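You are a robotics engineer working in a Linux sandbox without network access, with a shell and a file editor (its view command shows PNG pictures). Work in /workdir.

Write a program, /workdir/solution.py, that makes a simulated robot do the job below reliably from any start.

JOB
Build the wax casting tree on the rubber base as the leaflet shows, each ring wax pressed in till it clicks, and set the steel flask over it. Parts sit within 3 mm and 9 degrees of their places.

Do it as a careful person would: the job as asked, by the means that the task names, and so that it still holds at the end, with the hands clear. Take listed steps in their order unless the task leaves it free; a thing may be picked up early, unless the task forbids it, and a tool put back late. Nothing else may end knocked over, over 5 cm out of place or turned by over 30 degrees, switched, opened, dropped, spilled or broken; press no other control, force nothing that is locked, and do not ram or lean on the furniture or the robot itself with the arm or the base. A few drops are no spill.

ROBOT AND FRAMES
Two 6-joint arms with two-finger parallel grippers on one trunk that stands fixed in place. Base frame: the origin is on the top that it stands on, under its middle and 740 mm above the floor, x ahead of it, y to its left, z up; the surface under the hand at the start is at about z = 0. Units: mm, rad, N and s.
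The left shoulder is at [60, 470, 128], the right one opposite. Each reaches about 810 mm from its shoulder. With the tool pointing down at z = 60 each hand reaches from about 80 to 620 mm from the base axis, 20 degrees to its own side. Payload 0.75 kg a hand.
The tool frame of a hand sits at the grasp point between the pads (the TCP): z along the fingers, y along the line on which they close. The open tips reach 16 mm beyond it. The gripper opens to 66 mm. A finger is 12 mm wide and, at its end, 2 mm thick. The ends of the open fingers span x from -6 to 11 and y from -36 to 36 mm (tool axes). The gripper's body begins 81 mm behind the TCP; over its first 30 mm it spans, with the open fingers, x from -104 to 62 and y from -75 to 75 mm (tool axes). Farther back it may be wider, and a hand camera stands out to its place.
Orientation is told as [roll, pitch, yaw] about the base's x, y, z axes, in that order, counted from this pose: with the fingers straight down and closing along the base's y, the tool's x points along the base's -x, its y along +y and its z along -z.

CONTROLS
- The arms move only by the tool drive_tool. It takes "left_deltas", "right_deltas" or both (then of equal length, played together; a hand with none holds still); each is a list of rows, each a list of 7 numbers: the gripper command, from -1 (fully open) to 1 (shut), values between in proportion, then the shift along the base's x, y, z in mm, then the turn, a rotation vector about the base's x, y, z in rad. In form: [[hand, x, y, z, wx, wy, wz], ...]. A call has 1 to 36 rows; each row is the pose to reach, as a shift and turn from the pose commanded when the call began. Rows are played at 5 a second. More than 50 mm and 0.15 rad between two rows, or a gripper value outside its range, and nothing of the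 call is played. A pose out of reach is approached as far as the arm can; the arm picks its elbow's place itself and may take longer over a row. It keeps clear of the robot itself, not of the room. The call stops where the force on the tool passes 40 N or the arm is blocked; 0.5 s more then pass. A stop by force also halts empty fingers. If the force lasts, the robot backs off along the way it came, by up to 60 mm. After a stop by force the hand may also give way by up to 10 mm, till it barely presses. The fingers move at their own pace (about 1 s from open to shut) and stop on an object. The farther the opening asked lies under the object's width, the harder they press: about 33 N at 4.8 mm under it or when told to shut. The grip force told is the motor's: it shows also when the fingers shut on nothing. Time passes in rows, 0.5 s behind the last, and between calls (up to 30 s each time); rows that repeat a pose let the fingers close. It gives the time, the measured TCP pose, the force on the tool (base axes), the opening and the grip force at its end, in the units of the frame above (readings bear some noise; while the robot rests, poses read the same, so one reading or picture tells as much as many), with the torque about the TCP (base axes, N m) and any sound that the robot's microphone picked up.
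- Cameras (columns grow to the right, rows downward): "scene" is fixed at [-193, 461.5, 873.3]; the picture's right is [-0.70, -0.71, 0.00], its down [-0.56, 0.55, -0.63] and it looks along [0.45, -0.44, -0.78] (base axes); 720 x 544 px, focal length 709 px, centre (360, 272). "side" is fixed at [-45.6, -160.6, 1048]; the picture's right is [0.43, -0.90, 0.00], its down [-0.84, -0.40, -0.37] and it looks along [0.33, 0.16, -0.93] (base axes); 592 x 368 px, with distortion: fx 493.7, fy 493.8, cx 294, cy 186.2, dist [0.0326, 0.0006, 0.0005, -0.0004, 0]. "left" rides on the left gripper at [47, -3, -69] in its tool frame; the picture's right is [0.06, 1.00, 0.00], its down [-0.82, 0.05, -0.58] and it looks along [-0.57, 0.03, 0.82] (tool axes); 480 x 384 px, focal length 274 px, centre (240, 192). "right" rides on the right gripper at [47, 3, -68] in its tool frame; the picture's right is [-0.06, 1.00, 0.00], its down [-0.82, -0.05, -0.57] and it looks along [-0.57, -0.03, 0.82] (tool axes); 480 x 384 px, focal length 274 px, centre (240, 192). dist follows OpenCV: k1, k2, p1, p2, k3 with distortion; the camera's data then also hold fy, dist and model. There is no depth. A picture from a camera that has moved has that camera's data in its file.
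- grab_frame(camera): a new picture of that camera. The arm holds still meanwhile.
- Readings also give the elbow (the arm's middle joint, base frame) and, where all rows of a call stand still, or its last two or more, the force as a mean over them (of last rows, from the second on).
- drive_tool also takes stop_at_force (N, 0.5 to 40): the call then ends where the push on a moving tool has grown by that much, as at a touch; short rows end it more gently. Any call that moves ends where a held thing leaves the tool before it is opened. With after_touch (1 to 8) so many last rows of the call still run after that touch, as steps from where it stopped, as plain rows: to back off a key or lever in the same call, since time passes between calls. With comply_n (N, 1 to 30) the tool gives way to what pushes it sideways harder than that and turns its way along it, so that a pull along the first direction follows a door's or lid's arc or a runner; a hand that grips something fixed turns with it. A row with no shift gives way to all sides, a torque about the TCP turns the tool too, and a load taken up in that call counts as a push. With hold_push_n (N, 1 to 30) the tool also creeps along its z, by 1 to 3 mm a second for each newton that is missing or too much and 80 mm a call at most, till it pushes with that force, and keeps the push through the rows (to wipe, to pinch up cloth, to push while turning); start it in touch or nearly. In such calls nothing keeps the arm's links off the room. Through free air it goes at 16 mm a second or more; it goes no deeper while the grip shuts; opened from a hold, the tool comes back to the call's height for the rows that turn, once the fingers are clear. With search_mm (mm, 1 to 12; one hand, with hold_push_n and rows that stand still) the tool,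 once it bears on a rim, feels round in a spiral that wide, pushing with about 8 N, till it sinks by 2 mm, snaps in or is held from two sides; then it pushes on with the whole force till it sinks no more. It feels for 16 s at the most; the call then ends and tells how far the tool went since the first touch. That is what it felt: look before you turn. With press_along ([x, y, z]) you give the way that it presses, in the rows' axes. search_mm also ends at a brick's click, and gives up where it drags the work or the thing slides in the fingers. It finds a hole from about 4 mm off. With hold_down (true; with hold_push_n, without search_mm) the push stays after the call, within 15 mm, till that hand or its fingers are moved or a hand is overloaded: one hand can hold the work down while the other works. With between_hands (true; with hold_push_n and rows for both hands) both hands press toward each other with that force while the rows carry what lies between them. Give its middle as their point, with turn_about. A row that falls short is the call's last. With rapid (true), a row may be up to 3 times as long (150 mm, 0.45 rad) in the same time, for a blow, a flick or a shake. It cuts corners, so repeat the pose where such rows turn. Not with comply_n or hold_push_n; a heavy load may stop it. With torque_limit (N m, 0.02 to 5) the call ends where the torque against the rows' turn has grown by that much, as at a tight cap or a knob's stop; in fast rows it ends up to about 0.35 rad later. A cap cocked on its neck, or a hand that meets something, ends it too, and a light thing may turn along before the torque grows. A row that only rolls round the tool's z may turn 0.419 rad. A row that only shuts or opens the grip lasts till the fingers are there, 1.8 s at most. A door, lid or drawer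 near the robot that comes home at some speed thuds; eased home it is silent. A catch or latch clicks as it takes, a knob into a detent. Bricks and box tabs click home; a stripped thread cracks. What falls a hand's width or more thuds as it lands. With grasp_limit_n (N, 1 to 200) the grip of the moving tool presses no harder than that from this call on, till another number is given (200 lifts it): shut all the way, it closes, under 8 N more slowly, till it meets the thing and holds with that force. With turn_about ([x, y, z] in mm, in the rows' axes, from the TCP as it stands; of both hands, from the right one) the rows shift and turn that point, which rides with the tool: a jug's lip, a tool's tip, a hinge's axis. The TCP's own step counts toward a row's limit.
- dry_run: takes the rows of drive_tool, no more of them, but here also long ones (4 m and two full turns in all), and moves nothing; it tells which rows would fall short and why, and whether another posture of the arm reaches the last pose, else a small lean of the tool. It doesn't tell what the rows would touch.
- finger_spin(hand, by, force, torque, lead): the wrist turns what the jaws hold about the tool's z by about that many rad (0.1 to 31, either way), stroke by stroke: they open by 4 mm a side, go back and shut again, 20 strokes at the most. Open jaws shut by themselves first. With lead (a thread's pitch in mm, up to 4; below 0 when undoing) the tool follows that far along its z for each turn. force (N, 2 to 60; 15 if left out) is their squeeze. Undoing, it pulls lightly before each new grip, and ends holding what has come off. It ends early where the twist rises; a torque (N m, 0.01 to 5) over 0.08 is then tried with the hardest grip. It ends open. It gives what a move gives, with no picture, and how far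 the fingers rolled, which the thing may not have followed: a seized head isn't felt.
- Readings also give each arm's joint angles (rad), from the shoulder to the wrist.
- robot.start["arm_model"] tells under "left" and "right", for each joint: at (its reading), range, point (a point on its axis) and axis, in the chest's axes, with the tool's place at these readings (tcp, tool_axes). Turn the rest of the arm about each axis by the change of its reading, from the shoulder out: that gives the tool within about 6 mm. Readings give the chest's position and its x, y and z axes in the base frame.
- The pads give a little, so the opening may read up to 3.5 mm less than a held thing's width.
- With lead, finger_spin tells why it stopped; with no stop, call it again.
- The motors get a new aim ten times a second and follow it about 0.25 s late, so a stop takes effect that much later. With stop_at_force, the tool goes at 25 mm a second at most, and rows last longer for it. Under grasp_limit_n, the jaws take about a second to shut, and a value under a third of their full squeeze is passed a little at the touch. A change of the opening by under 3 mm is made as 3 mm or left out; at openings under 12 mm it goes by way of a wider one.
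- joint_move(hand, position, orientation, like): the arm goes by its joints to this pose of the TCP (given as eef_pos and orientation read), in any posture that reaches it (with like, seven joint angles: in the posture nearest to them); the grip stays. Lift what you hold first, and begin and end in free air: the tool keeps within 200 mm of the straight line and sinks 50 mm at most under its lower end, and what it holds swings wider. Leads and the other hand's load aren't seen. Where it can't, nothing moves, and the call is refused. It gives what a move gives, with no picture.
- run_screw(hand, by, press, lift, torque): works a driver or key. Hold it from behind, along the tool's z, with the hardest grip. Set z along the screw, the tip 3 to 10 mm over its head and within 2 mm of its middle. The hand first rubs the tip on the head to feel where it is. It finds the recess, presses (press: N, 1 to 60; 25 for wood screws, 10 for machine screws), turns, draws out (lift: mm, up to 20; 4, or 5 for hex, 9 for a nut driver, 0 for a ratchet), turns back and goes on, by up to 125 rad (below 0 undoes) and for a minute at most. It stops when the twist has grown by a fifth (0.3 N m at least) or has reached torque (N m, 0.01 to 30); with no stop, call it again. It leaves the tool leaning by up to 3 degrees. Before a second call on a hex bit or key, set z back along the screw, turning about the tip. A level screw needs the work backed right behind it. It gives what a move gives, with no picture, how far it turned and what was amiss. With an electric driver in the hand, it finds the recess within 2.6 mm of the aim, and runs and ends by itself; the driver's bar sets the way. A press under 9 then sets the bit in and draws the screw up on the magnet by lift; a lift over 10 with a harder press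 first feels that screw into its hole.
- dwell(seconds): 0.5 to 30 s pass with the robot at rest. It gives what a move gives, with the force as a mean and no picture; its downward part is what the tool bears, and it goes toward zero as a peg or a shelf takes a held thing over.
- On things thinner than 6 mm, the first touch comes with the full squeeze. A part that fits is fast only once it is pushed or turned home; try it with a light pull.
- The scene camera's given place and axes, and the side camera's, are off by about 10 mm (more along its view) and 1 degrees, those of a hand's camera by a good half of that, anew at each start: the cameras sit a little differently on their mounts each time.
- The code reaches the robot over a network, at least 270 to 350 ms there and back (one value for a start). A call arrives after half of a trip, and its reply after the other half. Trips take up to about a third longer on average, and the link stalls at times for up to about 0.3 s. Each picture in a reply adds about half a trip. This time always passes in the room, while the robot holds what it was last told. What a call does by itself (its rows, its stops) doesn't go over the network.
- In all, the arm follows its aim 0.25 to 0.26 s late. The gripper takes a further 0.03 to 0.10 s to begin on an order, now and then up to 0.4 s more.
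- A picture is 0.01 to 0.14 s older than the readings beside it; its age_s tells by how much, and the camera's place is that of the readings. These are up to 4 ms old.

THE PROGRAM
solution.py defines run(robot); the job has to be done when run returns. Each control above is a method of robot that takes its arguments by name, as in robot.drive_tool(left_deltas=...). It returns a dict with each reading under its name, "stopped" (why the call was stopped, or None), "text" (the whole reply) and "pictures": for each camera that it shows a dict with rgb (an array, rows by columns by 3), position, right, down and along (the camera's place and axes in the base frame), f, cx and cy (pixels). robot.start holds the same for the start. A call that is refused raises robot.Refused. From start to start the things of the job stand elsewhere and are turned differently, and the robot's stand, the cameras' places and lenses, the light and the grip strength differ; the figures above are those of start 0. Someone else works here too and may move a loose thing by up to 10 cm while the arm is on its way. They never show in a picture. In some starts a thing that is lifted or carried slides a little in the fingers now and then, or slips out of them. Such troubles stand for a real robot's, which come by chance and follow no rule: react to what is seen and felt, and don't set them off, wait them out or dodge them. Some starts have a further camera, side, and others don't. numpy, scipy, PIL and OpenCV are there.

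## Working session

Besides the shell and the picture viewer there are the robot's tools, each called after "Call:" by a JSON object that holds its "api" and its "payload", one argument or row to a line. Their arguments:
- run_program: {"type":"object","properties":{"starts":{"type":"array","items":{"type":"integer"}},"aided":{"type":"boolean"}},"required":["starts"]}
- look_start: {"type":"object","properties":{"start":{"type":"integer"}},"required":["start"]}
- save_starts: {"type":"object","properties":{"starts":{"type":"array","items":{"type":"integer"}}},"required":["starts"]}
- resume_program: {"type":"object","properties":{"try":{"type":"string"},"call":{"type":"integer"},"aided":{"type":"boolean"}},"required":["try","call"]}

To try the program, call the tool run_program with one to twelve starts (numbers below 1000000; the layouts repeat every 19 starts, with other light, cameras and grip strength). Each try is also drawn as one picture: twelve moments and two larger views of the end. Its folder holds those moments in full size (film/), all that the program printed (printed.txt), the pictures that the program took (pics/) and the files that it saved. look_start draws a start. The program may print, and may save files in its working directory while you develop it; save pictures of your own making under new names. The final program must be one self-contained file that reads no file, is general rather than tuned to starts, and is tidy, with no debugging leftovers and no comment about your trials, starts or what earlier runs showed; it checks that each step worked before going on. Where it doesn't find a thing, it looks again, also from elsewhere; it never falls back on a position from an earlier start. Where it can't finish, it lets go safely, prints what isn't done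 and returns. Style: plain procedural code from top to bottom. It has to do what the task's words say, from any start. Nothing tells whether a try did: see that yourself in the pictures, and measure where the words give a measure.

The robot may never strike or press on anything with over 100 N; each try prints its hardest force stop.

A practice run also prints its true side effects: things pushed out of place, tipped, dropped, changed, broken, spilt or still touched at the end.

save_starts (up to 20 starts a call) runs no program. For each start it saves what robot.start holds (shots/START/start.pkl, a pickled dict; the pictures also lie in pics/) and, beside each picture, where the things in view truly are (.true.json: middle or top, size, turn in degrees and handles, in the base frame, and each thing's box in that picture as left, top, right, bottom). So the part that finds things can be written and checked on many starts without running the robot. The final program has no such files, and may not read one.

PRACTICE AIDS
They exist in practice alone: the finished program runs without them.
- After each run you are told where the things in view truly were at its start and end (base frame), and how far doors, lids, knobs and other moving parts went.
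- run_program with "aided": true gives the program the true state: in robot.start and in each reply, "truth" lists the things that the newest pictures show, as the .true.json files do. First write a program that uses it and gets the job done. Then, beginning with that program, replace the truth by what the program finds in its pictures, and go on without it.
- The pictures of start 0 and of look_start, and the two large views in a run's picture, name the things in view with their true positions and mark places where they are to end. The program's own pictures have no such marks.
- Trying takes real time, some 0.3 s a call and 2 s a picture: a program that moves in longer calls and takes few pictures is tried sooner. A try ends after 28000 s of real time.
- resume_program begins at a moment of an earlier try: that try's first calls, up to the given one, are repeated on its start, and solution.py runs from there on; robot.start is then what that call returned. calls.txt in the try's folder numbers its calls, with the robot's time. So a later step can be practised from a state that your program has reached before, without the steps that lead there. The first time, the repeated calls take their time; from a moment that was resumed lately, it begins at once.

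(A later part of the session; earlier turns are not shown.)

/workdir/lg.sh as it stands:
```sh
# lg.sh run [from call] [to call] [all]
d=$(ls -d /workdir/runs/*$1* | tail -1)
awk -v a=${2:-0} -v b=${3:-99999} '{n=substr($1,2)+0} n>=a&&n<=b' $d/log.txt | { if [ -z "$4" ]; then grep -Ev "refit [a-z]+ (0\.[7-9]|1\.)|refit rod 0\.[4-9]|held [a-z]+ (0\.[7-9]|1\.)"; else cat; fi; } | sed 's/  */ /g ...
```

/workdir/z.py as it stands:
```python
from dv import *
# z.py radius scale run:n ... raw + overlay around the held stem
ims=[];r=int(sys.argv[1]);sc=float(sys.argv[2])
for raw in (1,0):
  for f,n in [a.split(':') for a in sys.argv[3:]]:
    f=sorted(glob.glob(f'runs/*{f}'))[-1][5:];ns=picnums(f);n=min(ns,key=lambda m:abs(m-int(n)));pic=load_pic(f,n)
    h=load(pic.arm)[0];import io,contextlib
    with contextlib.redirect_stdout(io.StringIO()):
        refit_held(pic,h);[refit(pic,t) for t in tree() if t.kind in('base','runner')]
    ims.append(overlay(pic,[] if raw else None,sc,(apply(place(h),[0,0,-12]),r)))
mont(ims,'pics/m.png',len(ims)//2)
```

Call:
{"api": "run_program", "payload": {
  "starts": [41,44,46,47,49,50,52,53,54,55]
}}

```text
start 41: the program ran to its end; ended at 1371 s after 730 calls; force stops 0; side effects: none; picture: runs/043_start41/film.png
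truly, at the start (base frame, mm): rubber sprue base middle [146.0, -80.0, 11.0], turned -63.0 degrees; red sprue rod middle [260.0, 120.0, 42.0], turned -90.0 degrees; orange wax runner middle [342.0, 49.0, 6.0], turned -161.0 degrees; red wax spacer middle [323.0, -212.0, 17.0], turned -67.0 degrees; yellow wax runner middle [422.0, 361.0, 6.0], turned -140.0 degrees; steel casting flask middle [300.0, -59.0, 60.0], turned -95.0 degrees; blue ring wax middle [170.0, 310.0, 25.0], turned 0.0 degrees; blue ring wax middle [170.0, 270.0, 25.0], turned 0.0 degrees; blue ring wax middle [170.0, 230.0, 25.0], turned 0.0 degrees; blue ring wax middle [170.0, 190.0, 25.0], turned 0.0 degrees; green ring wax middle [240.0, -253.0, 4.0], turned -43.0 degrees; green ring wax middle [-16.0, -95.0, 4.0], turned -108.0 degrees; green ring wax middle [279.0, -200.0, 4.0], turned -153.0 degrees; green ring wax middle [-38.0, -303.0, 4.0], turned 38.0 degrees; purple ring wax middle [141.0, 62.0, 5.0], turned 35.0 degrees; casting leaflet middle [507.0, -49.0, 133.0], turned -93.0 degrees
truly, at the end (base frame, mm): rubber sprue base middle [146.0, -79.0, 11.0], turned -63.0 degrees; red sprue rod middle [146.0, -78.0, 44.0], turned 117.0 degrees; orange wax runner middle [146.0, -79.0, 28.0], turned -154.0 degrees; red wax spacer middle [146.0, -78.0, 51.0], turned 110.0 degrees; yellow wax runner middle [146.0, -78.0, 74.0], turned -64.0 degrees; steel casting flask middle [146.0, -79.0, 66.0], turned 21.0 degrees; blue ring wax middle [158.0, -103.0, 43.0], turned -155.0 degrees; blue ring wax middle [122.0, -91.0, 43.0], turned -152.0 degrees; blue ring wax middle [134.0, -54.0, 43.0], turned 30.0 degrees; blue ring wax middle [171.0, -66.0, 43.0], turned 28.0 degrees; green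 ring wax middle [134.0, -53.0, 89.0], turned -155.0 degrees; green ring wax middle [158.0, -103.0, 89.0], turned -155.0 degrees; green ring wax middle [121.0, -90.0, 89.0], turned -153.0 degrees; green ring wax middle [171.0, -66.0, 89.0], turned -150.0 degrees; purple ring wax middle [146.0, -78.0, 93.0], turned 26.0 degrees
Setback: the green ring does not show where it was.
Setback: the purple ring does not show where it was.
The tree stands in its flask.

start 44: the program ran to its end; ended at 1360 s after 698 calls; force stops 0; side effects: none; picture: runs/043_start44/film.png
truly, at the start (base frame, mm): rubber sprue base middle [291.0, -3.0, 11.0], turned 3.0 degrees; red sprue rod middle [360.0, 120.0, 42.0], turned -90.0 degrees; orange wax runner middle [440.0, 200.0, 6.0], turned 83.0 degrees; red wax spacer middle [484.0, 13.0, 17.0], turned 120.0 degrees; yellow wax runner middle [361.0, 377.0, 6.0], turned 97.0 degrees; steel casting flask middle [382.0, -181.0, 60.0], turned 16.0 degrees; blue ring wax middle [270.0, 310.0, 25.0], turned 0.0 degrees; blue ring wax middle [270.0, 270.0, 25.0], turned 0.0 degrees; blue ring wax middle [270.0, 230.0, 25.0], turned 0.0 degrees; blue ring wax middle [270.0, 190.0, 25.0], turned 0.0 degrees; green ring wax middle [344.0, -297.0, 4.0], turned -146.0 degrees; green ring wax middle [134.0, -140.0, 4.0], turned 101.0 degrees; green ring wax middle [239.0, -418.0, 4.0], turned -171.0 degrees; green ring wax middle [466.0, -250.0, 4.0], turned 11.0 degrees; purple ring wax middle [173.0, -282.0, 5.0], turned 33.0 degrees; casting leaflet middle [623.0, 72.0, 133.0], turned -89.0 degrees
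truly, at the end (base frame, mm): rubber sprue base middle [292.0, -3.0, 11.0], turned 3.0 degrees; red sprue rod middle [292.0, -3.0, 44.0], turned -85.0 degrees; orange wax runner middle [292.0, -3.0, 28.0], turned 95.0 degrees; red wax spacer middle [292.0, -3.0, 51.0], turned 148.0 degrees; yellow wax runner middle [291.0, -3.0, 74.0], turned 5.0 degrees; steel casting flask middle [292.0, -3.0, 66.0], turned 22.0 degrees; blue ring wax middle [265.0, -5.0, 43.0], turned 98.0 degrees; blue ring wax middle [294.0, -30.0, 43.0], turned 92.0 degrees; blue ring wax middle [290.0, 24.0, 43.0], turned -84.0 degrees; blue ring wax middle [319.0, -1.0, 43.0], turned -86.0 degrees; green ring wax middle [264.0, -5.0, 89.0], turned 95.0 degrees; green ring wax middle [294.0, -30.0, 89.0], turned 96.0 degrees; green ring wax middle [289.0, 25.0, 89.0], turned 95.0 degrees; green ring wax middle [319.0, 0.0, 89.0], turned 94.0 degrees; purple ring wax middle [292.0, -3.0, 93.0], turned -85.0 degrees
Setback: the green ring does not show where it was.
The tree stands in its flask.

start 46: the program ran to its end; ended at 2586 s after 1407 calls; force stops 0; side effects: none; picture: runs/043_start46/film.png
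truly, at the start (base frame, mm): rubber sprue base middle [144.0, -42.0, 11.0], turned 70.0 degrees; red sprue rod middle [260.0, 120.0, 42.0], turned -90.0 degrees; orange wax runner middle [118.0, 102.0, 6.0], turned 103.0 degrees; red wax spacer middle [237.0, -233.0, 17.0], turned 73.0 degrees; yellow wax runner middle [458.0, 329.0, 6.0], turned 65.0 degrees; steel casting flask middle [284.0, -135.0, 60.0], turned -71.0 degrees; blue ring wax middle [170.0, 310.0, 25.0], turned 0.0 degrees; blue ring wax middle [170.0, 270.0, 25.0], turned 0.0 degrees; blue ring wax middle [170.0, 230.0, 25.0], turned 0.0 degrees; blue ring wax middle [170.0, 190.0, 25.0], turned 0.0 degrees; green ring wax middle [43.0, -216.0, 4.0], turned -161.0 degrees; green ring wax middle [264.0, -6.0, 4.0], turned 29.0 degrees; green ring wax middle [228.0, 73.0, 4.0], turned 108.0 degrees; green ring wax middle [244.0, -341.0, 4.0], turned 14.0 degrees; purple ring wax middle [278.0, 161.0, 5.0], turned 102.0 degrees; casting leaflet middle [481.0, -91.0, 133.0], turned -90.0 degrees
truly, at the end (base frame, mm): rubber sprue base middle [173.0, -28.0, 11.0], turned 49.0 degrees; red sprue rod middle [173.0, -28.0, 44.0], turned -133.0 degrees; orange wax runner middle [173.0, -28.0, 28.0], turned 48.0 degrees; red wax spacer middle [173.0, -28.0, 51.0], turned 57.0 degrees; yellow wax runner middle [172.0, -28.0, 74.0], turned 45.0 degrees; steel casting flask middle [174.0, -28.0, 66.0], turned -56.0 degrees; blue ring wax middle [191.0, -8.0, 43.0], turned 138.0 degrees; blue ring wax middle [193.0, -47.0, 43.0], turned -43.0 degrees; blue ring wax middle [152.0, -10.0, 43.0], turned -45.0 degrees; blue ring wax middle [154.0, -49.0, 43.0], turned -39.0 degrees; green ring wax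 middle [153.0, -8.0, 89.0], turned -45.0 degrees; green ring wax middle [192.0, -8.0, 89.0], turned -47.0 degrees; green ring wax middle [153.0, -47.0, 89.0], turned -46.0 degrees; green ring wax middle [192.0, -47.0, 89.0], turned -48.0 degrees; purple ring wax middle [172.0, -27.0, 93.0], turned 129.0 degrees; casting leaflet middle [481.0, -91.0, 133.0], turned -90.0 degrees
Setback: the green ring does not show where it was.
Setback: the purple ring does not go in.
Setback: the purple ring does not go in.
Setback: the purple ring cannot be mounted the way that it is held.
Setback: the purple ring does not show where it was.
Setback: the purple ring does not show where it was.
Setback: a green ring does not show in its seat.
Setback: the green ring does not show where it was.
The tree stands in its flask.

start 47: the program ran to its end; ended at 690 s after 407 calls; force stops 0; side effects: none; picture: runs/043_start47/film.png
truly, at the start (base frame, mm): rubber sprue base middle [213.0, 15.0, 11.0], turned -101.0 degrees; red sprue rod middle [360.0, 120.0, 42.0], turned -90.0 degrees; orange wax runner middle [429.0, 319.0, 6.0], turned -30.0 degrees; red wax spacer middle [371.0, -35.0, 17.0], turned 88.0 degrees; yellow wax runner middle [173.0, 368.0, 6.0], turned -79.0 degrees; steel casting flask middle [331.0, -206.0, 60.0], turned -77.0 degrees; blue ring wax middle [270.0, 310.0, 25.0], turned 0.0 degrees; blue ring wax middle [270.0, 270.0, 25.0], turned 0.0 degrees; blue ring wax middle [270.0, 230.0, 25.0], turned 0.0 degrees; blue ring wax middle [270.0, 190.0, 25.0], turned 0.0 degrees; green ring wax middle [265.0, -83.0, 4.0], turned -62.0 degrees; green ring wax middle [207.0, -271.0, 4.0], turned 158.0 degrees; green ring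 wax middle [102.0, -323.0, 4.0], turned 106.0 degrees; purple ring wax middle [402.0, -309.0, 5.0], turned 169.0 degrees; casting leaflet middle [608.0, -51.0, 133.0], turned -95.0 degrees
truly, at the end (base frame, mm): rubber sprue base middle [214.0, 15.0, 11.0], turned -101.0 degrees; red sprue rod middle [214.0, 15.0, 44.0], turned 81.0 degrees; orange wax runner middle [214.0, 15.0, 28.0], turned 172.0 degrees; red wax spacer middle [371.0, -35.0, 17.0], turned 88.0 degrees; yellow wax runner middle [173.0, 368.0, 6.0], turned -79.0 degrees; steel casting flask middle [331.0, -206.0, 60.0], turned -77.0 degrees; blue ring wax middle [187.0, 19.0, 44.0], turned 92.0 degrees; blue ring wax middle [232.0, -18.0, 15.0], turned 106.0 degrees; blue ring wax middle [210.0, -12.0, 44.0], turned -88.0 degrees; blue ring wax middle [218.0, 42.0, 44.0], turned -84.0 degrees; green ring wax middle [265.0, -83.0, 4.0], turned -62.0 degrees; green ring wax middle [207.0, -271.0, 4.0], turned 158.0 degrees; green ring wax middle [311.0, -410.0, 4.0], turned -66.0 degrees; green ring wax middle [102.0, -323.0, 4.0], turned 106.0 degrees; purple ring wax middle [402.0, -309.0, 5.0], turned 169.0 degrees
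Setback: the blue ring does not show where it was.
Setback: neither arm can bring the blue ring to its place.
Setback: neither arm can bring the blue ring to its place.
Setback: neither arm can bring the blue ring to its place.
Setback: neither arm can bring the blue ring to its place.
Setback: neither arm can bring the blue ring to its place.
Setback: neither arm can bring the blue ring to its place.
Setback: neither arm can bring the blue ring to its place.
Not done; still to be seated: 1 steel flask, 1 red spacer, 1 yellow runner, 4 blue ring, 4 green ring, 1 purple ring.

start 49: the program ran to its end; ended at 1376 s after 727 calls; force stops 0; side effects: none; picture: runs/043_start49/film.png
truly, at the start (base frame, mm): rubber sprue base middle [307.0, 3.0, 11.0], turned -108.0 degrees; red sprue rod middle [260.0, 120.0, 42.0], turned -90.0 degrees; orange wax runner middle [350.0, 119.0, 6.0], turned 89.0 degrees; red wax spacer middle [314.0, -196.0, 17.0], turned 164.0 degrees; yellow wax runner middle [240.0, 248.0, 6.0], turned -25.0 degrees; steel casting flask middle [73.0, -257.0, 60.0], turned 34.0 degrees; blue ring wax middle [170.0, 310.0, 25.0], turned 0.0 degrees; blue ring wax middle [170.0, 270.0, 25.0], turned 0.0 degrees; blue ring wax middle [170.0, 230.0, 25.0], turned 0.0 degrees; blue ring wax middle [170.0, 190.0, 25.0], turned 0.0 degrees; green ring wax middle [260.0, -269.0, 4.0], turned -165.0 degrees; green ring wax middle [209.0, -261.0, 4.0], turned 151.0 degrees; green ring wax middle [122.0, 27.0, 4.0], turned 128.0 degrees; green ring wax middle [204.0, 7.0, 4.0], turned 64.0 degrees; purple ring wax middle [187.0, -391.0, 5.0], turned -63.0 degrees; casting leaflet middle [511.0, -56.0, 133.0], turned -87.0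 degrees
truly, at the end (base frame, mm): rubber sprue base middle [307.0, 2.0, 11.0], turned -108.0 degrees; red sprue rod middle [307.0, 2.0, 44.0], turned 162.0 degrees; orange wax runner middle [307.0, 2.0, 28.0], turned -108.0 degrees; red wax spacer middle [307.0, 2.0, 51.0], turned -94.0 degrees; yellow wax runner middle [307.0, 1.0, 74.0], turned -108.0 degrees; steel casting flask middle [307.0, 3.0, 66.0], turned -134.0 degrees; blue ring wax middle [281.0, 10.0, 43.0], turned -109.0 degrees; blue ring wax middle [315.0, 28.0, 43.0], turned 74.0 degrees; blue ring wax middle [299.0, -24.0, 43.0], turned 71.0 degrees; blue ring wax middle [333.0, -6.0, 43.0], turned -109.0 degrees; green ring wax middle [299.0, -25.0, 89.0], turned 77.0 degrees; green ring wax middle [281.0, 10.0, 89.0], turned 70.0 degrees; green ring wax middle [333.0, -7.0, 89.0], turned 74.0 degrees; green ring wax middle [315.0, 28.0, 89.0], turned 71.0 degrees; purple ring wax middle [307.0, 2.0, 93.0], turned 73.0 degrees
The tree stands in its flask.

start 50: the program ran to its end; ended at 1380 s after 683 calls; force stops 0; side effects: none; picture: runs/043_start50/film.png
truly, at the start (base frame, mm): rubber sprue base middle [316.0, -34.0, 11.0], turned 159.0 degrees; red sprue rod middle [360.0, 120.0, 42.0], turned -90.0 degrees; orange wax runner middle [202.0, 185.0, 6.0], turned -84.0 degrees; red wax spacer middle [209.0, -114.0, 17.0], turned -157.0 degrees; yellow wax runner middle [444.0, 362.0, 6.0], turned 11.0 degrees; steel casting flask middle [382.0, -316.0, 60.0], turned -3.0 degrees; blue ring wax middle [270.0, 310.0, 25.0], turned 0.0 degrees; blue ring wax middle [270.0, 270.0, 25.0], turned 0.0 degrees; blue ring wax middle [270.0, 230.0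, 25.0], turned 0.0 degrees; blue ring wax middle [270.0, 190.0, 25.0], turned 0.0 degrees; green ring wax middle [373.0, -140.0, 4.0], turned -7.0 degrees; green ring wax middle [325.0, 70.0, 4.0], turned 57.0 degrees; green ring wax middle [309.0, -412.0, 4.0], turned -65.0 degrees; green ring wax middle [165.0, -238.0, 4.0], turned 99.0 degrees; purple ring wax middle [237.0, -419.0, 5.0], turned -44.0 degrees; casting leaflet middle [537.0, 38.0, 133.0], turned -89.0 degrees
truly, at the end (base frame, mm): rubber sprue base middle [316.0, -33.0, 11.0], turned 159.0 degrees; red sprue rod middle [316.0, -33.0, 44.0], turned 68.0 degrees; orange wax runner middle [317.0, -33.0, 28.0], turned 158.0 degrees; red wax spacer middle [316.0, -33.0, 51.0], turned 35.0 degrees; yellow wax runner middle [316.0, -33.0, 74.0], turned 68.0 degrees; steel casting flask middle [315.0, -33.0, 66.0], turned 67.0 degrees; blue ring wax middle [291.0, -23.0, 43.0], turned -117.0 degrees; blue ring wax middle [327.0, -8.0, 43.0], turned -106.0 degrees; blue ring wax middle [306.0, -59.0, 43.0], turned -111.0 degrees; blue ring wax middle [342.0, -43.0, 43.0], turned -110.0 degrees; green ring wax middle [306.0, -58.0, 89.0], turned 66.0 degrees; green ring wax middle [327.0, -7.0, 89.0], turned 70.0 degrees; green ring wax middle [291.0, -22.0, 89.0], turned 69.0 degrees; green ring wax middle [342.0, -43.0, 89.0], turned 69.0 degrees; purple ring wax middle [316.0, -33.0, 93.0], turned 68.0 degrees
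Setback: the blue ring does not show where it was.
Setback: the green ring does not show where it was.
The tree stands in its flask.

start 52: the program ran to its end; ended at 1447 s after 730 calls; force stops 0; side effects: none; picture: runs/043_start52/film.png
truly, at the start (base frame, mm): rubber sprue base middle [339.0, -172.0, 11.0], turned -32.0 degrees; red sprue rod middle [360.0, 120.0, 42.0], turned -90.0 degrees; orange wax runner middle [416.0, 253.0, 6.0], turned 62.0 degrees; red wax spacer middle [199.0, -89.0, 17.0], turned -25.0 degrees; yellow wax runner middle [305.0, 451.0, 6.0], turned 140.0 degrees; steel casting flask middle [408.0, -383.0, 60.0], turned -165.0 degrees; blue ring wax middle [270.0, 310.0, 25.0], turned 0.0 degrees; blue ring wax middle [270.0, 270.0, 25.0], turned 0.0 degrees; blue ring wax middle [270.0, 230.0, 25.0], turned 0.0 degrees; blue ring wax middle [270.0, 190.0, 25.0], turned 0.0 degrees; green ring wax middle [183.0, -367.0, 4.0], turned -101.0 degrees; green ring wax middle [91.0, -21.0, 4.0], turned -172.0 degrees; green ring wax middle [274.0, -27.0, 4.0], turned 114.0 degrees; green ring wax middle [168.0, -261.0, 4.0], turned 111.0 degrees; purple ring wax middle [438.0, 70.0, 5.0], turned 133.0 degrees; casting leaflet middle [601.0, 21.0, 133.0], turned -94.0 degrees
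truly, at the end (base frame, mm): rubber sprue base middle [339.0, -171.0, 11.0], turned -32.0 degrees; red sprue rod middle [339.0, -171.0, 44.0], turned -32.0 degrees; orange wax runner middle [339.0, -171.0, 28.0], turned -33.0 degrees; red wax spacer middle [339.0, -171.0, 51.0], turned 10.0 degrees; yellow wax runner middle [340.0, -171.0, 74.0], turned -32.0 degrees; steel casting flask middle [339.0, -171.0, 66.0], turned -139.0 degrees; blue ring wax middle [324.0, -194.0, 43.0], turned -121.0 degrees; blue ring wax middle [362.0, -186.0, 43.0], turned 56.0 degrees; green ring wax middle [316.0, -156.0, 89.0], turned 57.0 degrees; green ring wax middle [354.0, -147.0, 89.0], turned 56.0 degrees; green ring wax middle [363.0, -185.0, 89.0], turned 59.0 degrees; green ring wax middle [325.0, -194.0, 89.0], turned 58.0 degrees; purple ring wax middle [339.0, -170.0, 93.0], turned 56.0 degrees
The tree stands in its flask.

start 53: the program ran to its end; ended at 1358 s after 723 calls; force stops 0; side effects: none; picture: runs/043_start53/film.png
truly, at the start (base frame, mm): rubber sprue base middle [322.0, -74.0, 11.0], turned 94.0 degrees; red sprue rod middle [360.0, 120.0, 42.0], turned -90.0 degrees; orange wax runner middle [113.0, 195.0, 6.0], turned 62.0 degrees; red wax spacer middle [221.0, -425.0, 17.0], turned -93.0 degrees; yellow wax runner middle [177.0, -13.0, 6.0], turned 32.0 degrees; steel casting flask middle [185.0, -309.0, 60.0], turned 106.0 degrees; blue ring wax middle [270.0, 310.0, 25.0], turned 0.0 degrees; blue ring wax middle [270.0, 270.0, 25.0], turned 0.0 degrees; blue ring wax middle [270.0, 230.0, 25.0], turned 0.0 degrees; blue ring wax middle [270.0, 190.0, 25.0], turned 0.0 degrees; green ring wax middle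 [327.0, -293.0, 4.0], turned 28.0 degrees; green ring wax middle [330.0, -191.0, 4.0], turned 120.0 degrees; green ring wax middle [135.0, -127.0, 4.0], turned -63.0 degrees; green ring wax middle [454.0, -274.0, 4.0], turned 129.0 degrees; purple ring wax middle [449.0, -21.0, 5.0], turned 123.0 degrees; casting leaflet middle [612.0, -2.0, 133.0], turned -94.0 degrees
truly, at the end (base frame, mm): rubber sprue base middle [321.0, -74.0, 11.0], turned 94.0 degrees; red sprue rod middle [321.0, -74.0, 44.0], turned -176.0 degrees; orange wax runner middle [321.0, -74.0, 28.0], turned -86.0 degrees; red wax spacer middle [321.0, -74.0, 51.0], turned 116.0 degrees; yellow wax runner middle [321.0, -74.0, 74.0], turned 94.0 degrees; steel casting flask middle [322.0, -74.0, 66.0], turned -38.0 degrees; blue ring wax middle [294.0, -76.0, 43.0], turned 93.0 degrees; blue ring wax middle [319.0, -46.0, 43.0], turned -84.0 degrees; blue ring wax middle [323.0, -101.0, 43.0], turned -89.0 degrees; blue ring wax middle [349.0, -72.0, 43.0], turned -85.0 degrees; green ring wax middle [323.0, -101.0, 89.0], turned 93.0 degrees; green ring wax middle [294.0, -76.0, 89.0], turned 97.0 degrees; green ring wax middle [349.0, -72.0, 89.0], turned 96.0 degrees; green ring wax middle [319.0, -46.0, 89.0], turned 91.0 degrees; purple ring wax middle [321.0, -74.0, 93.0], turned 94.0 degrees
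Setback: the green ring does not show where it was.
The tree stands in its flask.

start 54: the program ran to its end; ended at 1642 s after 874 calls; force stops 0; side effects: none; picture: runs/043_start54/film.png
truly, at the start (base frame, mm): rubber sprue base middle [385.0, -159.0, 11.0], turned -10.0 degrees; red sprue rod middle [360.0, 120.0, 42.0], turned -90.0 degrees; orange wax runner middle [104.0, 284.0, 6.0], turned 112.0 degrees; red wax spacer middle [152.0, 0.0, 17.0], turned -1.0 degrees; yellow wax runner middle [420.0, 301.0, 6.0], turned -158.0 degrees; steel casting flask middle [387.0, -401.0, 60.0], turned -75.0 degrees; blue ring wax middle [270.0, 310.0, 25.0], turned 0.0 degrees; blue ring wax middle [270.0, 270.0, 25.0], turned 0.0 degrees; blue ring wax middle [270.0, 230.0, 25.0], turned 0.0 degrees; blue ring wax middle [270.0, 190.0, 25.0], turned 0.0 degrees; green ring wax middle [416.0, 50.0, 4.0], turned -59.0 degrees; green ring wax middle [295.0, -59.0, 4.0], turned 45.0 degrees; green ring wax middle [182.0, -359.0, 4.0], turned -126.0 degrees; green ring wax middle [363.0, -301.0, 4.0], turned 111.0 degrees; purple ring wax middle [236.0, 107.0, 5.0], turned 130.0 degrees; casting leaflet middle [590.0, -50.0, 133.0], turned -89.0 degrees
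truly, at the end (base frame, mm): rubber sprue base middle [384.0, -155.0, 11.0], turned -10.0 degrees; red sprue rod middle [384.0, -154.0, 44.0], turned 170.0 degrees; orange wax runner middle [383.0, -154.0, 28.0], turned -9.0 degrees; red wax spacer middle [384.0, -153.0, 51.0], turned 76.0 degrees; yellow wax runner middle [383.0, -152.0, 74.0], turned -100.0 degrees; steel casting flask middle [387.0, -401.0, 60.0], turned -75.0 degrees; blue ring wax middle [388.0, -127.0, 43.0], turned 79.0 degrees; blue ring wax middle [356.0, -150.0, 43.0], turned 82.0 degrees; blue ring wax middle [379.0, -181.0, 43.0], turned -100.0 degrees; blue ring wax middle [410.0, -159.0, 43.0], turned -100.0 degrees; green ring wax middle [410.0, -157.0, 91.0], turned 82.0 degrees; green ring wax middle [378.0, -179.0, 90.0], turned 81.0 degrees; green ring wax middle [356.0, -147.0, 90.0], turned 81.0 degrees; green ring wax middle [388.0, -125.0, 89.0], turned 79.0 degrees; purple ring wax middle [236.0, 107.0, 5.0], turned 130.0 degrees
Setback: a green ring did not click.
Setback: a green ring did not click.
Setback: a green ring did not click.
Setback: a green ring did not click.
Setback: a green ring did not click.
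Setback: a green ring did not click.
Setback: a green ring did not click.
Setback: a green ring did not click.
Not done; still to be seated: 1 steel flask, 4 green ring, 1 purple ring.

start 55: the program ran to its end; ended at 1754 s after 820 calls; force stops 0; side effects: none; picture: runs/043_start55/film.png
truly, at the start (base frame, mm): rubber sprue base middle [66.0, -144.0, 11.0], turned -153.0 degrees; red sprue rod middle [360.0, 120.0, 42.0], turned -90.0 degrees; orange wax runner middle [157.0, 329.0, 6.0], turned -10.0 degrees; red wax spacer middle [363.0, 19.0, 17.0], turned 176.0 degrees; yellow wax runner middle [301.0, 426.0, 6.0], turned 112.0 degrees; steel casting flask middle [388.0, -256.0, 60.0], turned 39.0 degrees; blue ring wax middle [270.0, 310.0, 25.0], turned 0.0 degrees; blue ring wax middle [270.0, 270.0, 25.0], turned 0.0 degrees; blue ring wax middle [270.0, 230.0, 25.0], turned 0.0 degrees; blue ring wax middle [270.0, 190.0, 25.0], turned 0.0 degrees; green ring wax middle [300.0, 7.0, 4.0], turned 155.0 degrees; green ring wax middle [300.0, 91.0, 4.0], turned 134.0 degrees; green ring wax middle [208.0, -242.0, 4.0], turned -90.0 degrees; green ring wax middle [431.0, -105.0, 4.0], turned 148.0 degrees; purple ring wax middle [341.0, -358.0, 5.0], turned -89.0 degrees; casting leaflet middle [614.0, -46.0, 133.0], turned -90.0 degrees
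truly, at the end (base frame, mm): rubber sprue base middle [66.0, -144.0, 11.0], turned -154.0 degrees; red sprue rod middle [66.0, -144.0, 44.0], turned -152.0 degrees; orange wax runner middle [66.0, -144.0, 28.0], turned 116.0 degrees; red wax spacer middle [66.0, -143.0, 51.0], turned -6.0 degrees; yellow wax runner middle [66.0, -144.0, 74.0], turned -151.0 degrees; steel casting flask middle [388.0, -256.0, 60.0], turned 39.0 degrees; blue ring wax middle [90.0, -132.0, 43.0], turned -62.0 degrees; blue ring wax middle [41.0, -156.0, 43.0], turned -63.0 degrees; blue ring wax middle [54.0, -119.0, 43.0], turned -66.0 degrees; blue ring wax middle [78.0, -168.0, 43.0], turned -61.0 degrees; green ring wax middle [90.0, -130.0, 91.0], turned -65.0 degrees; green ring wax middle [80.0, -168.0, 91.0], turned 114.0 degrees; green ring wax middle [133.0, -60.0, 9.0], turned 70.0 degrees; green ring wax middle [52.0, -120.0, 91.0], turned 115.0 degrees; purple ring wax middle [341.0, -358.0, 5.0], turned -89.0 degrees
Setback: the red rod does not show where it was.
Setback: the orange runner does not show where it was.
Setback: the orange runner does not show where it was.
Setback: the orange runner does not show where it was.
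Setback: the orange runner does not show where it was.
Setback: the orange runner does not show where it was.
Setback: the blue ring does not show where it was.
Setback: the green ring does not show where it was.
Setback: neither arm can bring the green ring to its place.
Setback: neither arm can bring the green ring to its place.
Setback: neither arm can bring the green ring to its place.
Setback: neither arm can bring the green ring to its place.
Setback: neither arm can bring the green ring to its place.
Setback: neither arm can bring the green ring to its place.
Setback: neither arm can bring the green ring to its place.
Setback: neither arm can bring the green ring to its place.
Not done; still to be seated: 1 steel flask, 4 green ring, 1 purple ring.
```

```bash
cd /workdir; cp -r src src_043; for d in runs/043_*; do echo ${d#*start} $(grep -E "PECK|mounted|SETBACK" $d/log.txt | awk '/PECK/{k=substr($3,1,2);n++} /mounted/{printf "%s%d ",k,n;n=0} /SETBACK/{printf "!%s(%s%d) ",$1,k,n;n=0}'); done; ./lg.sh 043_start47 95 300 | grep -Ev "refit rod|CHECK" | head -60
```

```text
41 ro1 ru1 bl1 bl1 bl4 bl3 sp1 ru1 !#313(ru0) gr2 gr2 gr2 gr3 pu5 !#672(pu0) fl1
44 ro1 ru1 bl3 bl2 bl2 bl2 sp1 ru2 gr7 gr2 !#428(gr0) gr3 gr5 pu1 fl1
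46 ro1 ru1 bl3 bl2 bl2 bl1 sp1 ru1 gr23 gr2 !#463(gr0) gr3 gr2 !#784(pu15) !#975(pu15) pu6 !#1056(pu0) !#1115(pu1) !#1183(pu0) !#1206(pu0) gr7 !#1299(gr0) fl1
47 ro1 ru1 bl2 bl3 bl57 !#383(bl2) !#404(bl0) !#405(bl0) !#406(bl0) !#406(bl0) !#406(bl0) !#406(bl0) !#406(bl0)
49 ro1 ru1 bl3 bl2 bl6 bl2 sp1 ru1 gr3 gr1 gr2 gr3 pu1 fl1
50 ro1 ru1 bl3 bl1 bl3 bl1 !#216(bl0) sp1 ru1 gr2 gr2 gr2 !#473(gr0) gr3 pu1 fl1
52 ro1 ru1 bl3 bl4 bl3 bl3 sp1 ru1 gr2 gr3 gr2 gr2 pu1 fl1
53 ro1 ru2 bl8 bl3 bl1 bl17 sp1 ru1 gr3 gr2 gr3 gr2 !#565(gr0) pu1 fl1
54 ro1 ru1 bl9 bl3 bl3 bl9 sp1 ru1 gr1 gr3 gr2 gr6 !#693(gr0) !#711(gr0) !#752(gr0) !#773(gr0) !#794(gr0) !#813(gr0) !#855(gr0) !#872(gr0)
55 !#55(0) ro1 ru1 bl5 bl2 bl2 !#260(bl0) !#280(bl2) !#321(bl8) !#336(bl0) !#356(bl3) bl8 !#456(bl0) bl2 sp1 ru1 !#675(gr3) gr1 gr2 gr2 !#818(gr0) !#819(gr0) !#819(gr0) !#819(gr0) !#819(gr0) !#819(gr0) !#819(gr0) !#819(gr0)
#97 PECK runner [-0.42 0.53 -6.41 0.63 -0.28 -0.01] [0.4 -1.1 3.9]
#98 SLIDE runner [-0.14 0.06 33.31 0.29 -0.14 -0.01] [-0.9 -1.2 3.7]
#99 SLIDE runner [-0.08 0.74 12.78 0.29 -0.14 -0.02] [0.1 -2.1 4. ]
#100 SLIDE runner [-0.12 0.75 0.71 0.17 -0.07 -0.02] [0.7 -2.3 10.7]
#103 PLAN blue left 9 None [181.09 20.45 47.7 ] 21.3 [0. 0.25 -0.97] [0. 0. 1.]
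#114 gripped blue 21.0 5.2 [-0.02 -0.29 0.19 -0.05 0.1 -0.01]
#121 PEEK [1.5 -1.5 0. ]
#126 PECK blue 1.2 3.4 tip [0.22 -0.55 -3.13] t1 lean 1 [0.76 -3.17]
#128 PECK blue 1.2 5.4 tip [-0.1 -0.82 -4.82] t1 lean 1 [1.16 -4.97]
#131 PLAN blue left 11 None [213.25 42.19 47.35] 7.2 [-0.48 0. -0.88] [0. 0. 1.]
#140 gripped blue 6.7 7.3 [0.18 -1.02 -1.78 0.33 -0.07 0.21]
#147 PEEK [0. 0. 0.]
#153 PECK blue 1.2 3.4 tip [-0.6 -0.31 -2.09] t4 lean 2 [1.34 -3.1 ]
#155 PECK blue 2.4 3.4 tip [-0.43 -0.16 -2.42] t4 lean 2 [1.49 -3.5 ]
#157 PECK blue 3.6 3.4 tip [-0.19 0.09 -5.72] t-2 lean 3 [2.27 -4.4 ]
#160 PLAN blue left 16 None [202.63 -12.57 47.55] 7.2 [0.25 -0. -0.97] [0. 0. 1.]
#169 gripped blue 6.5 16.8 [-0.4 -1.23 -2.44 0.17 -0.11 -0.02]
#176 PEEK [0. 0. 0.]
#179 PECK blue 1.2 3.4 tip [0.37 -0.12 -3.55] t2 lean 0 [0.71 -3.7 ]
#181 PECK blue 1.2 5.2 tip [0.42 0.14 -3.22] t1 lean 0 [1.07 -3.36]
#183 PECK blue 1.2 7.2 tip [0.13 -0.09 -3.88] t4 lean 0 [0.65 -5.19]
#185 PECK blue 2.4 4.8 tip [0.56 0.19 -3.52] t1 lean 0 [1.95 -3.45]
#187 PECK blue 2.4 6.6 tip [0.18 -0.05 -3.97] t3 lean 0 [1.56 -4.79]
#189 PECK blue 2.4 7.9 tip [0.17 -0.11 -3.55] t3 lean 0 [0.92 -4.29]
#192 PEEK [0. 0. 0.]
#198 PECK blue 1.2 3.4 tip [0.3 0. -2.85] t0 lean 0 [1.17 -2.49]
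#200 PECK blue 1.2 5.4 tip [0.31 -0.17 -2.63] t0 lean 0 [1.12 -2.21]
#202 PECK blue 1.2 7.4 tip [0.25 -0.03 -3.41] t5 lean 0 [0.46 -5.29]
#204 PECK blue 2.4 4.8 tip [0.71 0.04 -3.5 ] t-0 lean 0 [2.34 -3.19]
#206 PECK blue 2.4 6.6 tip [0.19 -0.1 -3.42] t2 lean 0 [1.86 -3.51]
#209 PEEK [0. 0. 0.]
#213 PECK blue 1.2 3.4 tip [0.67 0.01 -3.51] t0 lean 0 [0.72 -3.55]
#215 PECK blue 1.2 5.2 tip [0.66 0.07 -3.75] t1 lean 0 [0.89 -3.83]
#217 PECK blue 1.2 6.7 tip [0.23 0.04 -3.53] t3 lean 0 [0.12 -4.68]
#220 PEEK [0. 0. 0.]
#223 PECK blue 1.2 3.4 tip [0.33 0. -4.02] t2 lean 0 [0.21 -4.25]
#225 PECK blue 1.2 4.7 tip [0.67 0.11 -3.55] t-1 lean 0 [1.08 -2.92]
#227 PECK blue 1.2 6.4 tip [0.12 0.06 -4.1 ] t3 lean 0 [-0.32 -5.16]
#229 PECK blue 1.2 7.6 tip [0.13 -0. -4.12] t4 lean 0 [-0.4 -5.46]
#231 PECK blue 2.4 4.8 tip [0.68 0.17 -3.63] t-0 lean 0 [1.06 -3.17]
#233 PECK blue 2.4 6.5 tip [0.62 0.12 -4.06] t3 lean 1 [0.8 -5.13]
#236 PEEK [0. 0. 0.]
#239 PECK blue 1.2 3.4 tip [1.27 0.09 -3.32] t1 lean 0 [2.02 -3.16]
#241 PECK blue 1.2 5.4 tip [1.09 0.02 -2.96] t0 lean 0 [-0.95 -3.01]
#243 PECK blue 1.2 7.4 tip [1.17 0.1 -3.41] t0 lean 1 [-0.29 -2.86]
#246 PEEK [0. 0. 0.]
#249 PECK blue 1.2 3.4 tip [2.28 -0.37 1.13] t6 lean 0 [0.83 -1.29]
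#251 PECK blue 2.4 3.4 tip [1.36 0.21 -3.47] t-1 lean 0 [1.79 -2.75]
#253 PECK blue 2.4 5.2 tip [1.46 0.06 -3.51] t-0 lean 1 [1.79 -3.17]
#255 PECK blue 2.4 7.0 tip [1.67 -0.03 -4.14] t3 lean 1 [1.26 -5.61]
#258 PEEK [0. 0. 0.]
#262 PECK blue 1.2 3.4 tip [1.91 0.07 -2.83] t0 lean 2 [0.96 -2.57]
#264 PECK blue 1.2 5.4 tip [1.96 0.11 -3.02] t0 lean 2 [0.84 -2.97]
#266 PECK blue 1.2 7.4 tip [1.84 -0.03 -3.45] t2 lean 2 [0.23 -4.41]
#269 PEEK [0. 0. 0.]
#272 PECK blue 1.2 3.4 tip [1.71 0.04 -3.73] t1 lean 0 [1.28 -3.37]
#274 PECK blue 1.2 5.0 tip [1.62 0.09 -4.02] t2 lean 0 [1.6 -4.42]
#276 PECK blue 1.2 6.3 tip [1.33 -0. -3.98] t1 lean 0 [1.45 -3.88]
#278 PECK blue 1.2 7.6 tip [0.94 -0.13 -3.95] t3 lean 0 [0.25 -4.83]
#281 PEEK [0. 0. 0.]
```

```bash
cd /workdir && ./lg.sh 043_start47 160 181 all | grep -v "refit rod"; ./lg.sh 043_start47 335 404 | grep -v "refit rod" | head -30; ./py z.py 42 3.5 043_start47:167 043_start47:179 043_start47:183 043_start47:249
```

```text
#160 refit base 1.00 299 [0.05 -0.7 -0.45 0.19 0.02 -0. ] [-0.67 0.02 -0.07 -0. ]
#160 refit runner 0.93 363 [-0.07 0.07 -0.17 -2.62 0.73 -0. ] [0.54 -0.66 -0.11 -0. ]
#160 refit blue 0.95 199 [-0.07 -0.69 0.35 -0.12 0.49 -0.8 ] [0.35 -0.12 0.49 -0.8 ]
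#160 CHECKPOINT mounted real 359s sim 305s
#160 PLAN blue left 16 None [202.63 -12.57 47.55] 7.2 [0.25 -0. -0.97] [0. 0. 1.]
#163 refit blue 0.93 166 [0.59 -0.51 0.81 -0.07 -0.01 -1.18] [-0.17 -0. -0. -1.18]
#163 refit rack 1.00 780 [1.19 -1.18 -0.41 0. 0.96 0.22] [-0.41 0. 0.96 0.22]
#163 refit blue 0.94 118 [0.17 -0.21 1.01 -0.04 0. -0.89] [-0.32 0.01 0.01 -0.89]
#165 refit blue 0.99 176 [-0.26 0.23 -0.08 -0.1 0. 0.23] [-0.08 -0.11 0. 0.23]
#165 refit rack 0.99 854 [-0.2 0.12 0.07 0.15 -0.34 -0.02] [0.07 0.15 -0.34 -0.02]
#165 refit blue 0.99 122 [-0.19 0.29 -0.05 0.02 0.03 -0.15] [-0.37 0.03 0.03 -0.15]
#167 refit blue 0.99 196 [0.11 -0.05 -0.13 -0.12 0. 0.07] [-0.13 -0.23 0. 0.07]
#167 refit rack 1.00 744 [0.14 0.17 0.32 0.02 0.9 0.02] [0.32 0.02 0.9 0.02]
#167 refit blue 0.97 125 [0.21 -0.08 0.21 -0.01 -0.03 -0.31] [-0.16 0.02 0. -0.31]
#169 gripped blue 6.5 16.8 [-0.4 -1.23 -2.44 0.17 -0.11 -0.02]
#172 held blue 0.91 206 [0.05 -0.09 0.12 1.56 0.26 -1.29]
#172 CHECKPOINT picked real 374s sim 324s
#174 held blue 0.85 209 [0.43 -0.11 0.14 0.72 -0.03 -0.34]
#174 refit base 1.00 319 [-0.06 0.22 0.12 -0.02 0.08 0. ] [-0.56 -0. 0.01 -0. ]
#174 refit runner 0.87 392 [-0.1 -1.06 -0.11 0.6 0.2 -0.3 ] [0.43 -0.06 0.08 -0.3 ]
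#176 held blue 0.82 207 [0.43 -0.11 0.14 0.54 0.35 -0.13]
#176 refit base 1.00 320 [-0. -0.2 0.53 0. -0.01 -0. ] [-0.02 0. -0. -0. ]
#176 refit runner 0.95 414 [0.04 0. 0.08 -0.06 -0.43 0.16] [0.52 -0.12 -0.34 0.16]
#176 PEEK [0. 0. 0.]
#179 held blue 0.88 206 [0.41 -0.12 0.38 0.62 0.33 -0.17]
#179 refit base 1.00 350 [0.15 -0.1 0.15 -0.01 -0. -0. ] [0.15 -0.01 -0.01 0. ]
#179 refit runner 0.95 428 [0.08 0.74 0.27 1.57 -0.86 -1.21] [0.78 1.45 -1.2 -1.22]
#179 PECK blue 1.2 3.4 tip [0.37 -0.12 -3.55] t2 lean 0 [0.71 -3.7 ]
#181 held blue 0.89 205 [0.44 -0.15 0.34 0.63 0.4 -0.05]
#181 refit base 1.00 352 [0.15 0.02 -0.08 0.01 0.01 -0. ] [-0.08 0. 0. -0. ]
#181 refit runner 0.98 434 [0.02 0.13 -0.07 -0.27 0.88 -1.01] [0.71 1.16 -0.35 -1.03]
#181 PECK blue 1.2 5.2 tip [0.42 0.14 -3.22] t1 lean 0 [1.07 -3.36]
#336 PECK blue 2.4 6.4 tip [0.38 0.13 -4.19] t3 lean 0 [1.21 -5.25]
#338 PECK blue 3.6 4.8 tip [0.85 0.1 -3.52] t-0 lean 0 [3.94 -3.24]
#341 PEEK [0. 0. 0.]
#345 PECK blue 1.2 3.4 tip [0.37 0.1 -4.12] t2 lean 0 [0.93 -4.65]
#347 PECK blue 1.2 4.6 tip [0.23 0.05 -3.79] t1 lean 0 [1.17 -4.39]
#349 PECK blue 1.2 6.1 tip [0.21 0.1 -3.77] t2 lean 0 [0.65 -4.9 ]
#351 PECK blue 1.2 7.6 tip [0.22 0.06 -4.02] t4 lean 0 [0.63 -5.82]
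#353 PECK blue 2.4 4.8 tip [0.7 0.14 -3.85] t-1 lean 0 [2.23 -3.78]
#355 PECK blue 2.4 6.2 tip [0.15 0.16 -4.32] t3 lean 0 [1.37 -5.6 ]
#358 CHECKPOINT mounted real 714s sim 569s
#358 PLAN blue left 9 None [235.32 10.51 47.5 ] 21.3 [0. 0.25 -0.97] [0. 0. 1.]
#367 gripped blue 21.0 7.9 [-0.22 0.72 -1.16 -0.13 -0.1 0.46]
#370 CHECKPOINT picked real 728s sim 590s
#374 PEEK [-1.5 0. 0. ]
#378 PECK blue 1.2 3.4 tip [0.3 1.36 -1.69] t1 lean 1 [0.78 -2.3 ]
#380 PECK blue 1.2 5.4 tip [-2.22 1.61 -5.63] t0 lean 0 [1.11 -6.16]
#383 refit blue 0.00 144 [0. 0. 0. 0. 0. 0.] [0. 0. 0. 0.]
#383 SETBACK the blue ring does not show where it was 
#383 CHECKPOINT setback real 754s sim 615s
#387 refit blue 0.00 128 [0. 0. 0. 0. 0. 0.] [0. 0. 0. 0.]
#389 refit blue 0.00 134 [0. 0. 0. 0. 0. 0.] [0. 0. 0. 0.]
#391 refit blue 0.22 125 [1.62 0.01 -0.21 -0.09 -0.47 2.47] [-0.21 -0.09 -0.47 2.47]
#393 refit blue 0.00 216 [0. 0. 0. -0. 0. -0.] [0. -0. 0. -0.]
#404 make_out blue [223.14 -19.41 15.04] 0.84 [0.84 0.83 0.83 0.83 0.83 0.82 0.76 0.68] [220.26 -19.99 14.01] [-0.59 -0.81 -0.03]
#404 FOUND blue None [220.26 -19.99 14.01]
#404 SETBACK neither arm can bring the blue ring to its place 
#404 CHECKPOINT setback real 797s sim 670sTraceback (most recent call last):
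  File "/workdir/z.py", line 7, in <module>
    h=load(pic.arm)[0];import io,contextlib
      ~~~~~~~~~~~~~^^^
IndexError: list index out of range
```

View /workdir/pics/m.png

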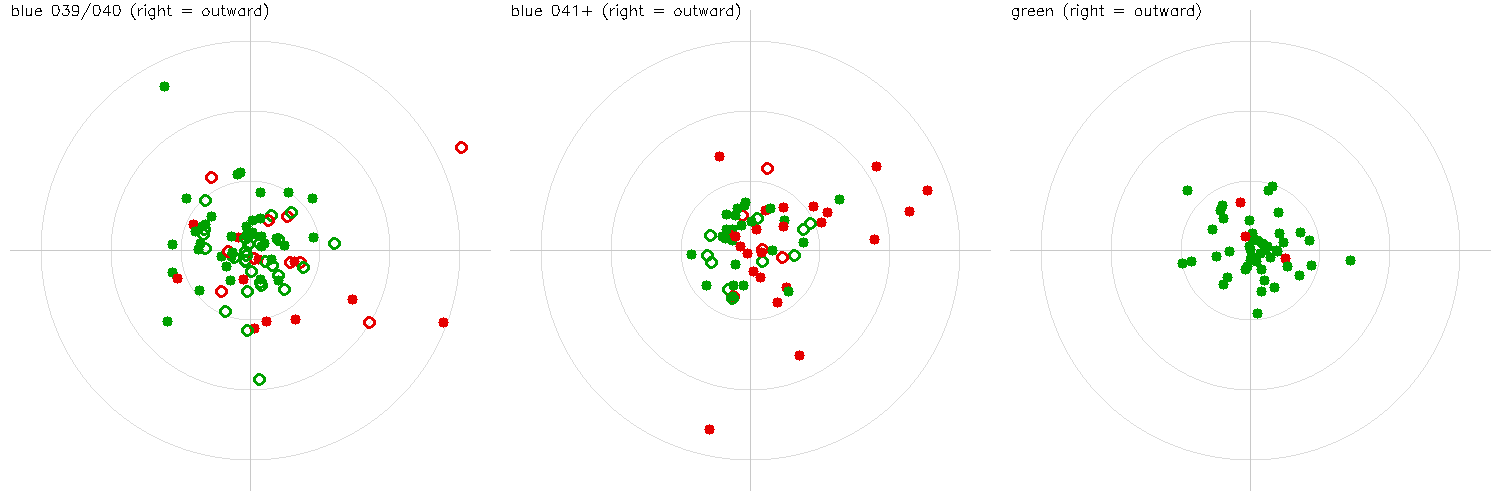

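```bash
cd /workdir && ./lg.sh 043_start47 367 383 all | grep -v "refit rod"; sed -n '/^#375/,/^#383/p' runs/043_start47/replies.txt | cut -c1-150; cat z.py; ./py z.py 60 3 043_start47:374 043_start47:378 043_start47:380
```

```text
#367 gripped blue 21.0 7.9 [-0.22 0.72 -1.16 -0.13 -0.1 0.46]
#370 held blue 0.92 293 [0.19 0.06 0.85 -0.31 -0.17 0.01]
#370 CHECKPOINT picked real 728s sim 590s
#372 held blue 0.75 263 [0.56 -0.05 0.52 -2.18 -0.65 0.53]
#372 refit base 0.95 351 [-0.28 -0.83 1.2 -0.09 0.06 0. ] [0.53 -0.08 0.08 -0. ]
#372 refit runner 0.91 342 [0.95 -0.12 0.07 -0.5 -1.47 -0.19] [0.54 0.13 -0.23 -0.18]
#374 held blue 0.81 281 [0.77 0.01 0.19 -1.08 -0.26 0.27]
#374 refit base 0.88 430 [-0.19 0.53 -0.71 0.05 0.11 -0. ] [-0.17 -0.03 0.19 -0. ]
#374 refit runner 0.92 253 [0.16 -0.12 -0.1 -0.22 -0.35 0.1 ] [0.44 -0.09 -0.59 0.1 ]
#374 PEEK [-1.5 0. 0. ]
#378 held blue 0.78 267 [0.73 0.04 0.23 -1.16 -0.85 0.38]
#378 refit base 0.87 434 [-0.21 0.1 0.17 0.09 0.1 -0. ] [0.17 0.06 0.29 -0. ]
#378 refit runner 0.82 156 [0.01 -0.1 -0.08 0.02 1.49 0.61] [0.36 -0.07 0.91 0.61]
#378 PECK blue 1.2 3.4 tip [0.3 1.36 -1.69] t1 lean 1 [0.78 -2.3 ]
#380 held blue 0.82 277 [0.78 -0. 0.14 0.66 -0.28 -0.1 ]
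#380 refit base 0.83 434 [-0.08 -0. -0.01 0. -0.04 -0. ] [-0.01 0.06 0.25 -0. ]
#380 refit runner 0.76 154 [0.08 -0.59 -0.11 -0.23 -0.45 8.52] [0.25 -0.38 0.45 8.52]
#380 PECK blue 1.2 5.4 tip [-2.22 1.61 -5.63] t0 lean 0 [1.11 -6.16]
#383 refit base 1.00 305 [-0.14 -0.07 -0.91 -0.15 -0.27 0. ] [-0.93 -0.09 -0.01 -0. ]
#383 refit runner 0.94 290 [-0.04 0.22 0.01 0.54 0.09 -0.33] [0.27 0.09 0.52 -0.33]
#383 refit blue 0.00 144 [0. 0. 0. 0. 0. 0.] [0. 0. 0. 0.]
#383 SETBACK the blue ring does not show where it was 
#383 CHECKPOINT setback real 754s sim 615s
#375 t602.2 drive {'left_deltas': 4} [235.2, 2.7, 69.8] F[-5.9, 15.0, -0.9] o19.7 g10.6 
#376 t603.6 drive {'left_deltas': 3} [235.9, 3.5, 70.3] F[8.8, -18.3, -0.5] o19.7 g11.1 
#377 t605.7 drive {'left_deltas': 6} [236.3, 4.5, 63.6] F[1.0, -0.8, 4.7] o19.7 g10.8 
#379 t608.2 drive {'left_deltas': 4} [236.1, 4.9, 59.7] F[-2.3, 4.9, 2.8] o19.7 g10.7 
#381 t610.5 drive {'left_deltas': 2} [235.4, 4.2, 59.3] F[1.6, -1.5, 3.5] o30.9 g0.1 
#382 t614.8 drive {'left_deltas': 17} [235.1, 4.4, 115.6] F[0.5, -2.2, -6.2] o30.9 g0.1 
#384 t618.0 drive {'left_deltas': 7} [235.1, 4.6, 147.1] F[-0.6, 0.6, -5.4] o30.9 g0.1 
#385 t619.7 drive {'left_deltas': 4} [235.2, 6.7, 113.3] F[5.7, -16.8, 0.8] o30.9 g0.1 
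#386 t621.4 drive {'left_deltas': 2} [235.2, 6.8, 113.5] F[5.2, -13.3, -0.5] o65.7 g0.2 
#388 t629.0 drive {'left_deltas': 28} [180.7, 37.9, 132.2] F[-0.7, -4.4, 2.9] o65.7 g0.1 
#390 t635.7 drive {'left_deltas': 22} [263.5, 46.2, 110.7] F[0.6, -1.7, 3.4] o65.7 g0.1 
#392 t639.5 drive {'left_deltas': 9} [284.5, 9.1, 108.2] F[-13.0, 17.1, -2.1] o65.7 g0.1 
#394 t644.6 drive {'left_deltas': 16} [241.1, 3.0, 189.9] F[9.4, -22.2, 6.2] o65.7 g0.0 
#396 t649.4 drive {'left_deltas': 16} [349.6, 455.7, 256.1] F[9.8, -0.9, 5.4] o65.7 g0.1 
#397 t653.9 drive {'right_deltas': 18} [232.5, -11.6, 131.5] F[0.0, 1.1, 3.9] o65.9 g0.0 
#399 t660.6 drive {'right_deltas': 25} [294.6, -14.3, 104.2] F[-12.6, -15.1, -1.7] o65.9 g0.1 
#401 t665.8 drive {'right_deltas': 18} [233.5, -99.0, 131.1] F[-0.3, -0.2, 4.7] o65.9 g0.0 
#403 t669.9 drive {'right_deltas': 13} [166.9, -46.7, 102.2] F[0.1, -6.0, 2.4] o65.9 g0.0 
#405 t677.3 drive {'right_deltas': 8} [167.1, -46.2, 132.0] F[1.3, 2.8, -7.0] o65.9 g0.0 
#406 t680.8 drive {'right_deltas': 8} [167.3, -46.1, 162.6] F[0.4, 2.0, -5.9] o65.9 g0.1 
#407 t690.0 drive {'right_deltas': 18} [351.7, -456.3, 252.5] F[1.1, -0.6, -4.7] o65.9 g0.1 
from dv import *
# z.py radius scale run:n ... raw + overlay around the held stem
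ims=[];r=int(sys.argv[1]);sc=float(sys.argv[2])
for raw in (1,0):
  for f,n in [a.split(':') for a in sys.argv[3:]]:
    f=sorted(glob.glob(f'runs/*{f}'))[-1][5:];ns=picnums(f);n=min(ns,key=lambda m:abs(m-int(n)));pic=load_pic(f,n)
    h=load(pic.arm)[0];import io,contextlib
    with contextlib.redirect_stdout(io.StringIO()):
        refit_held(pic,h);[refit(pic,t) for t in tree() if t.kind in('base','runner')]
    ims.append(overlay(pic,[] if raw else None,sc,(apply(place(h),[0,0,-12]),r)))
mont(ims,'pics/m.png',len(ims)//2)
```

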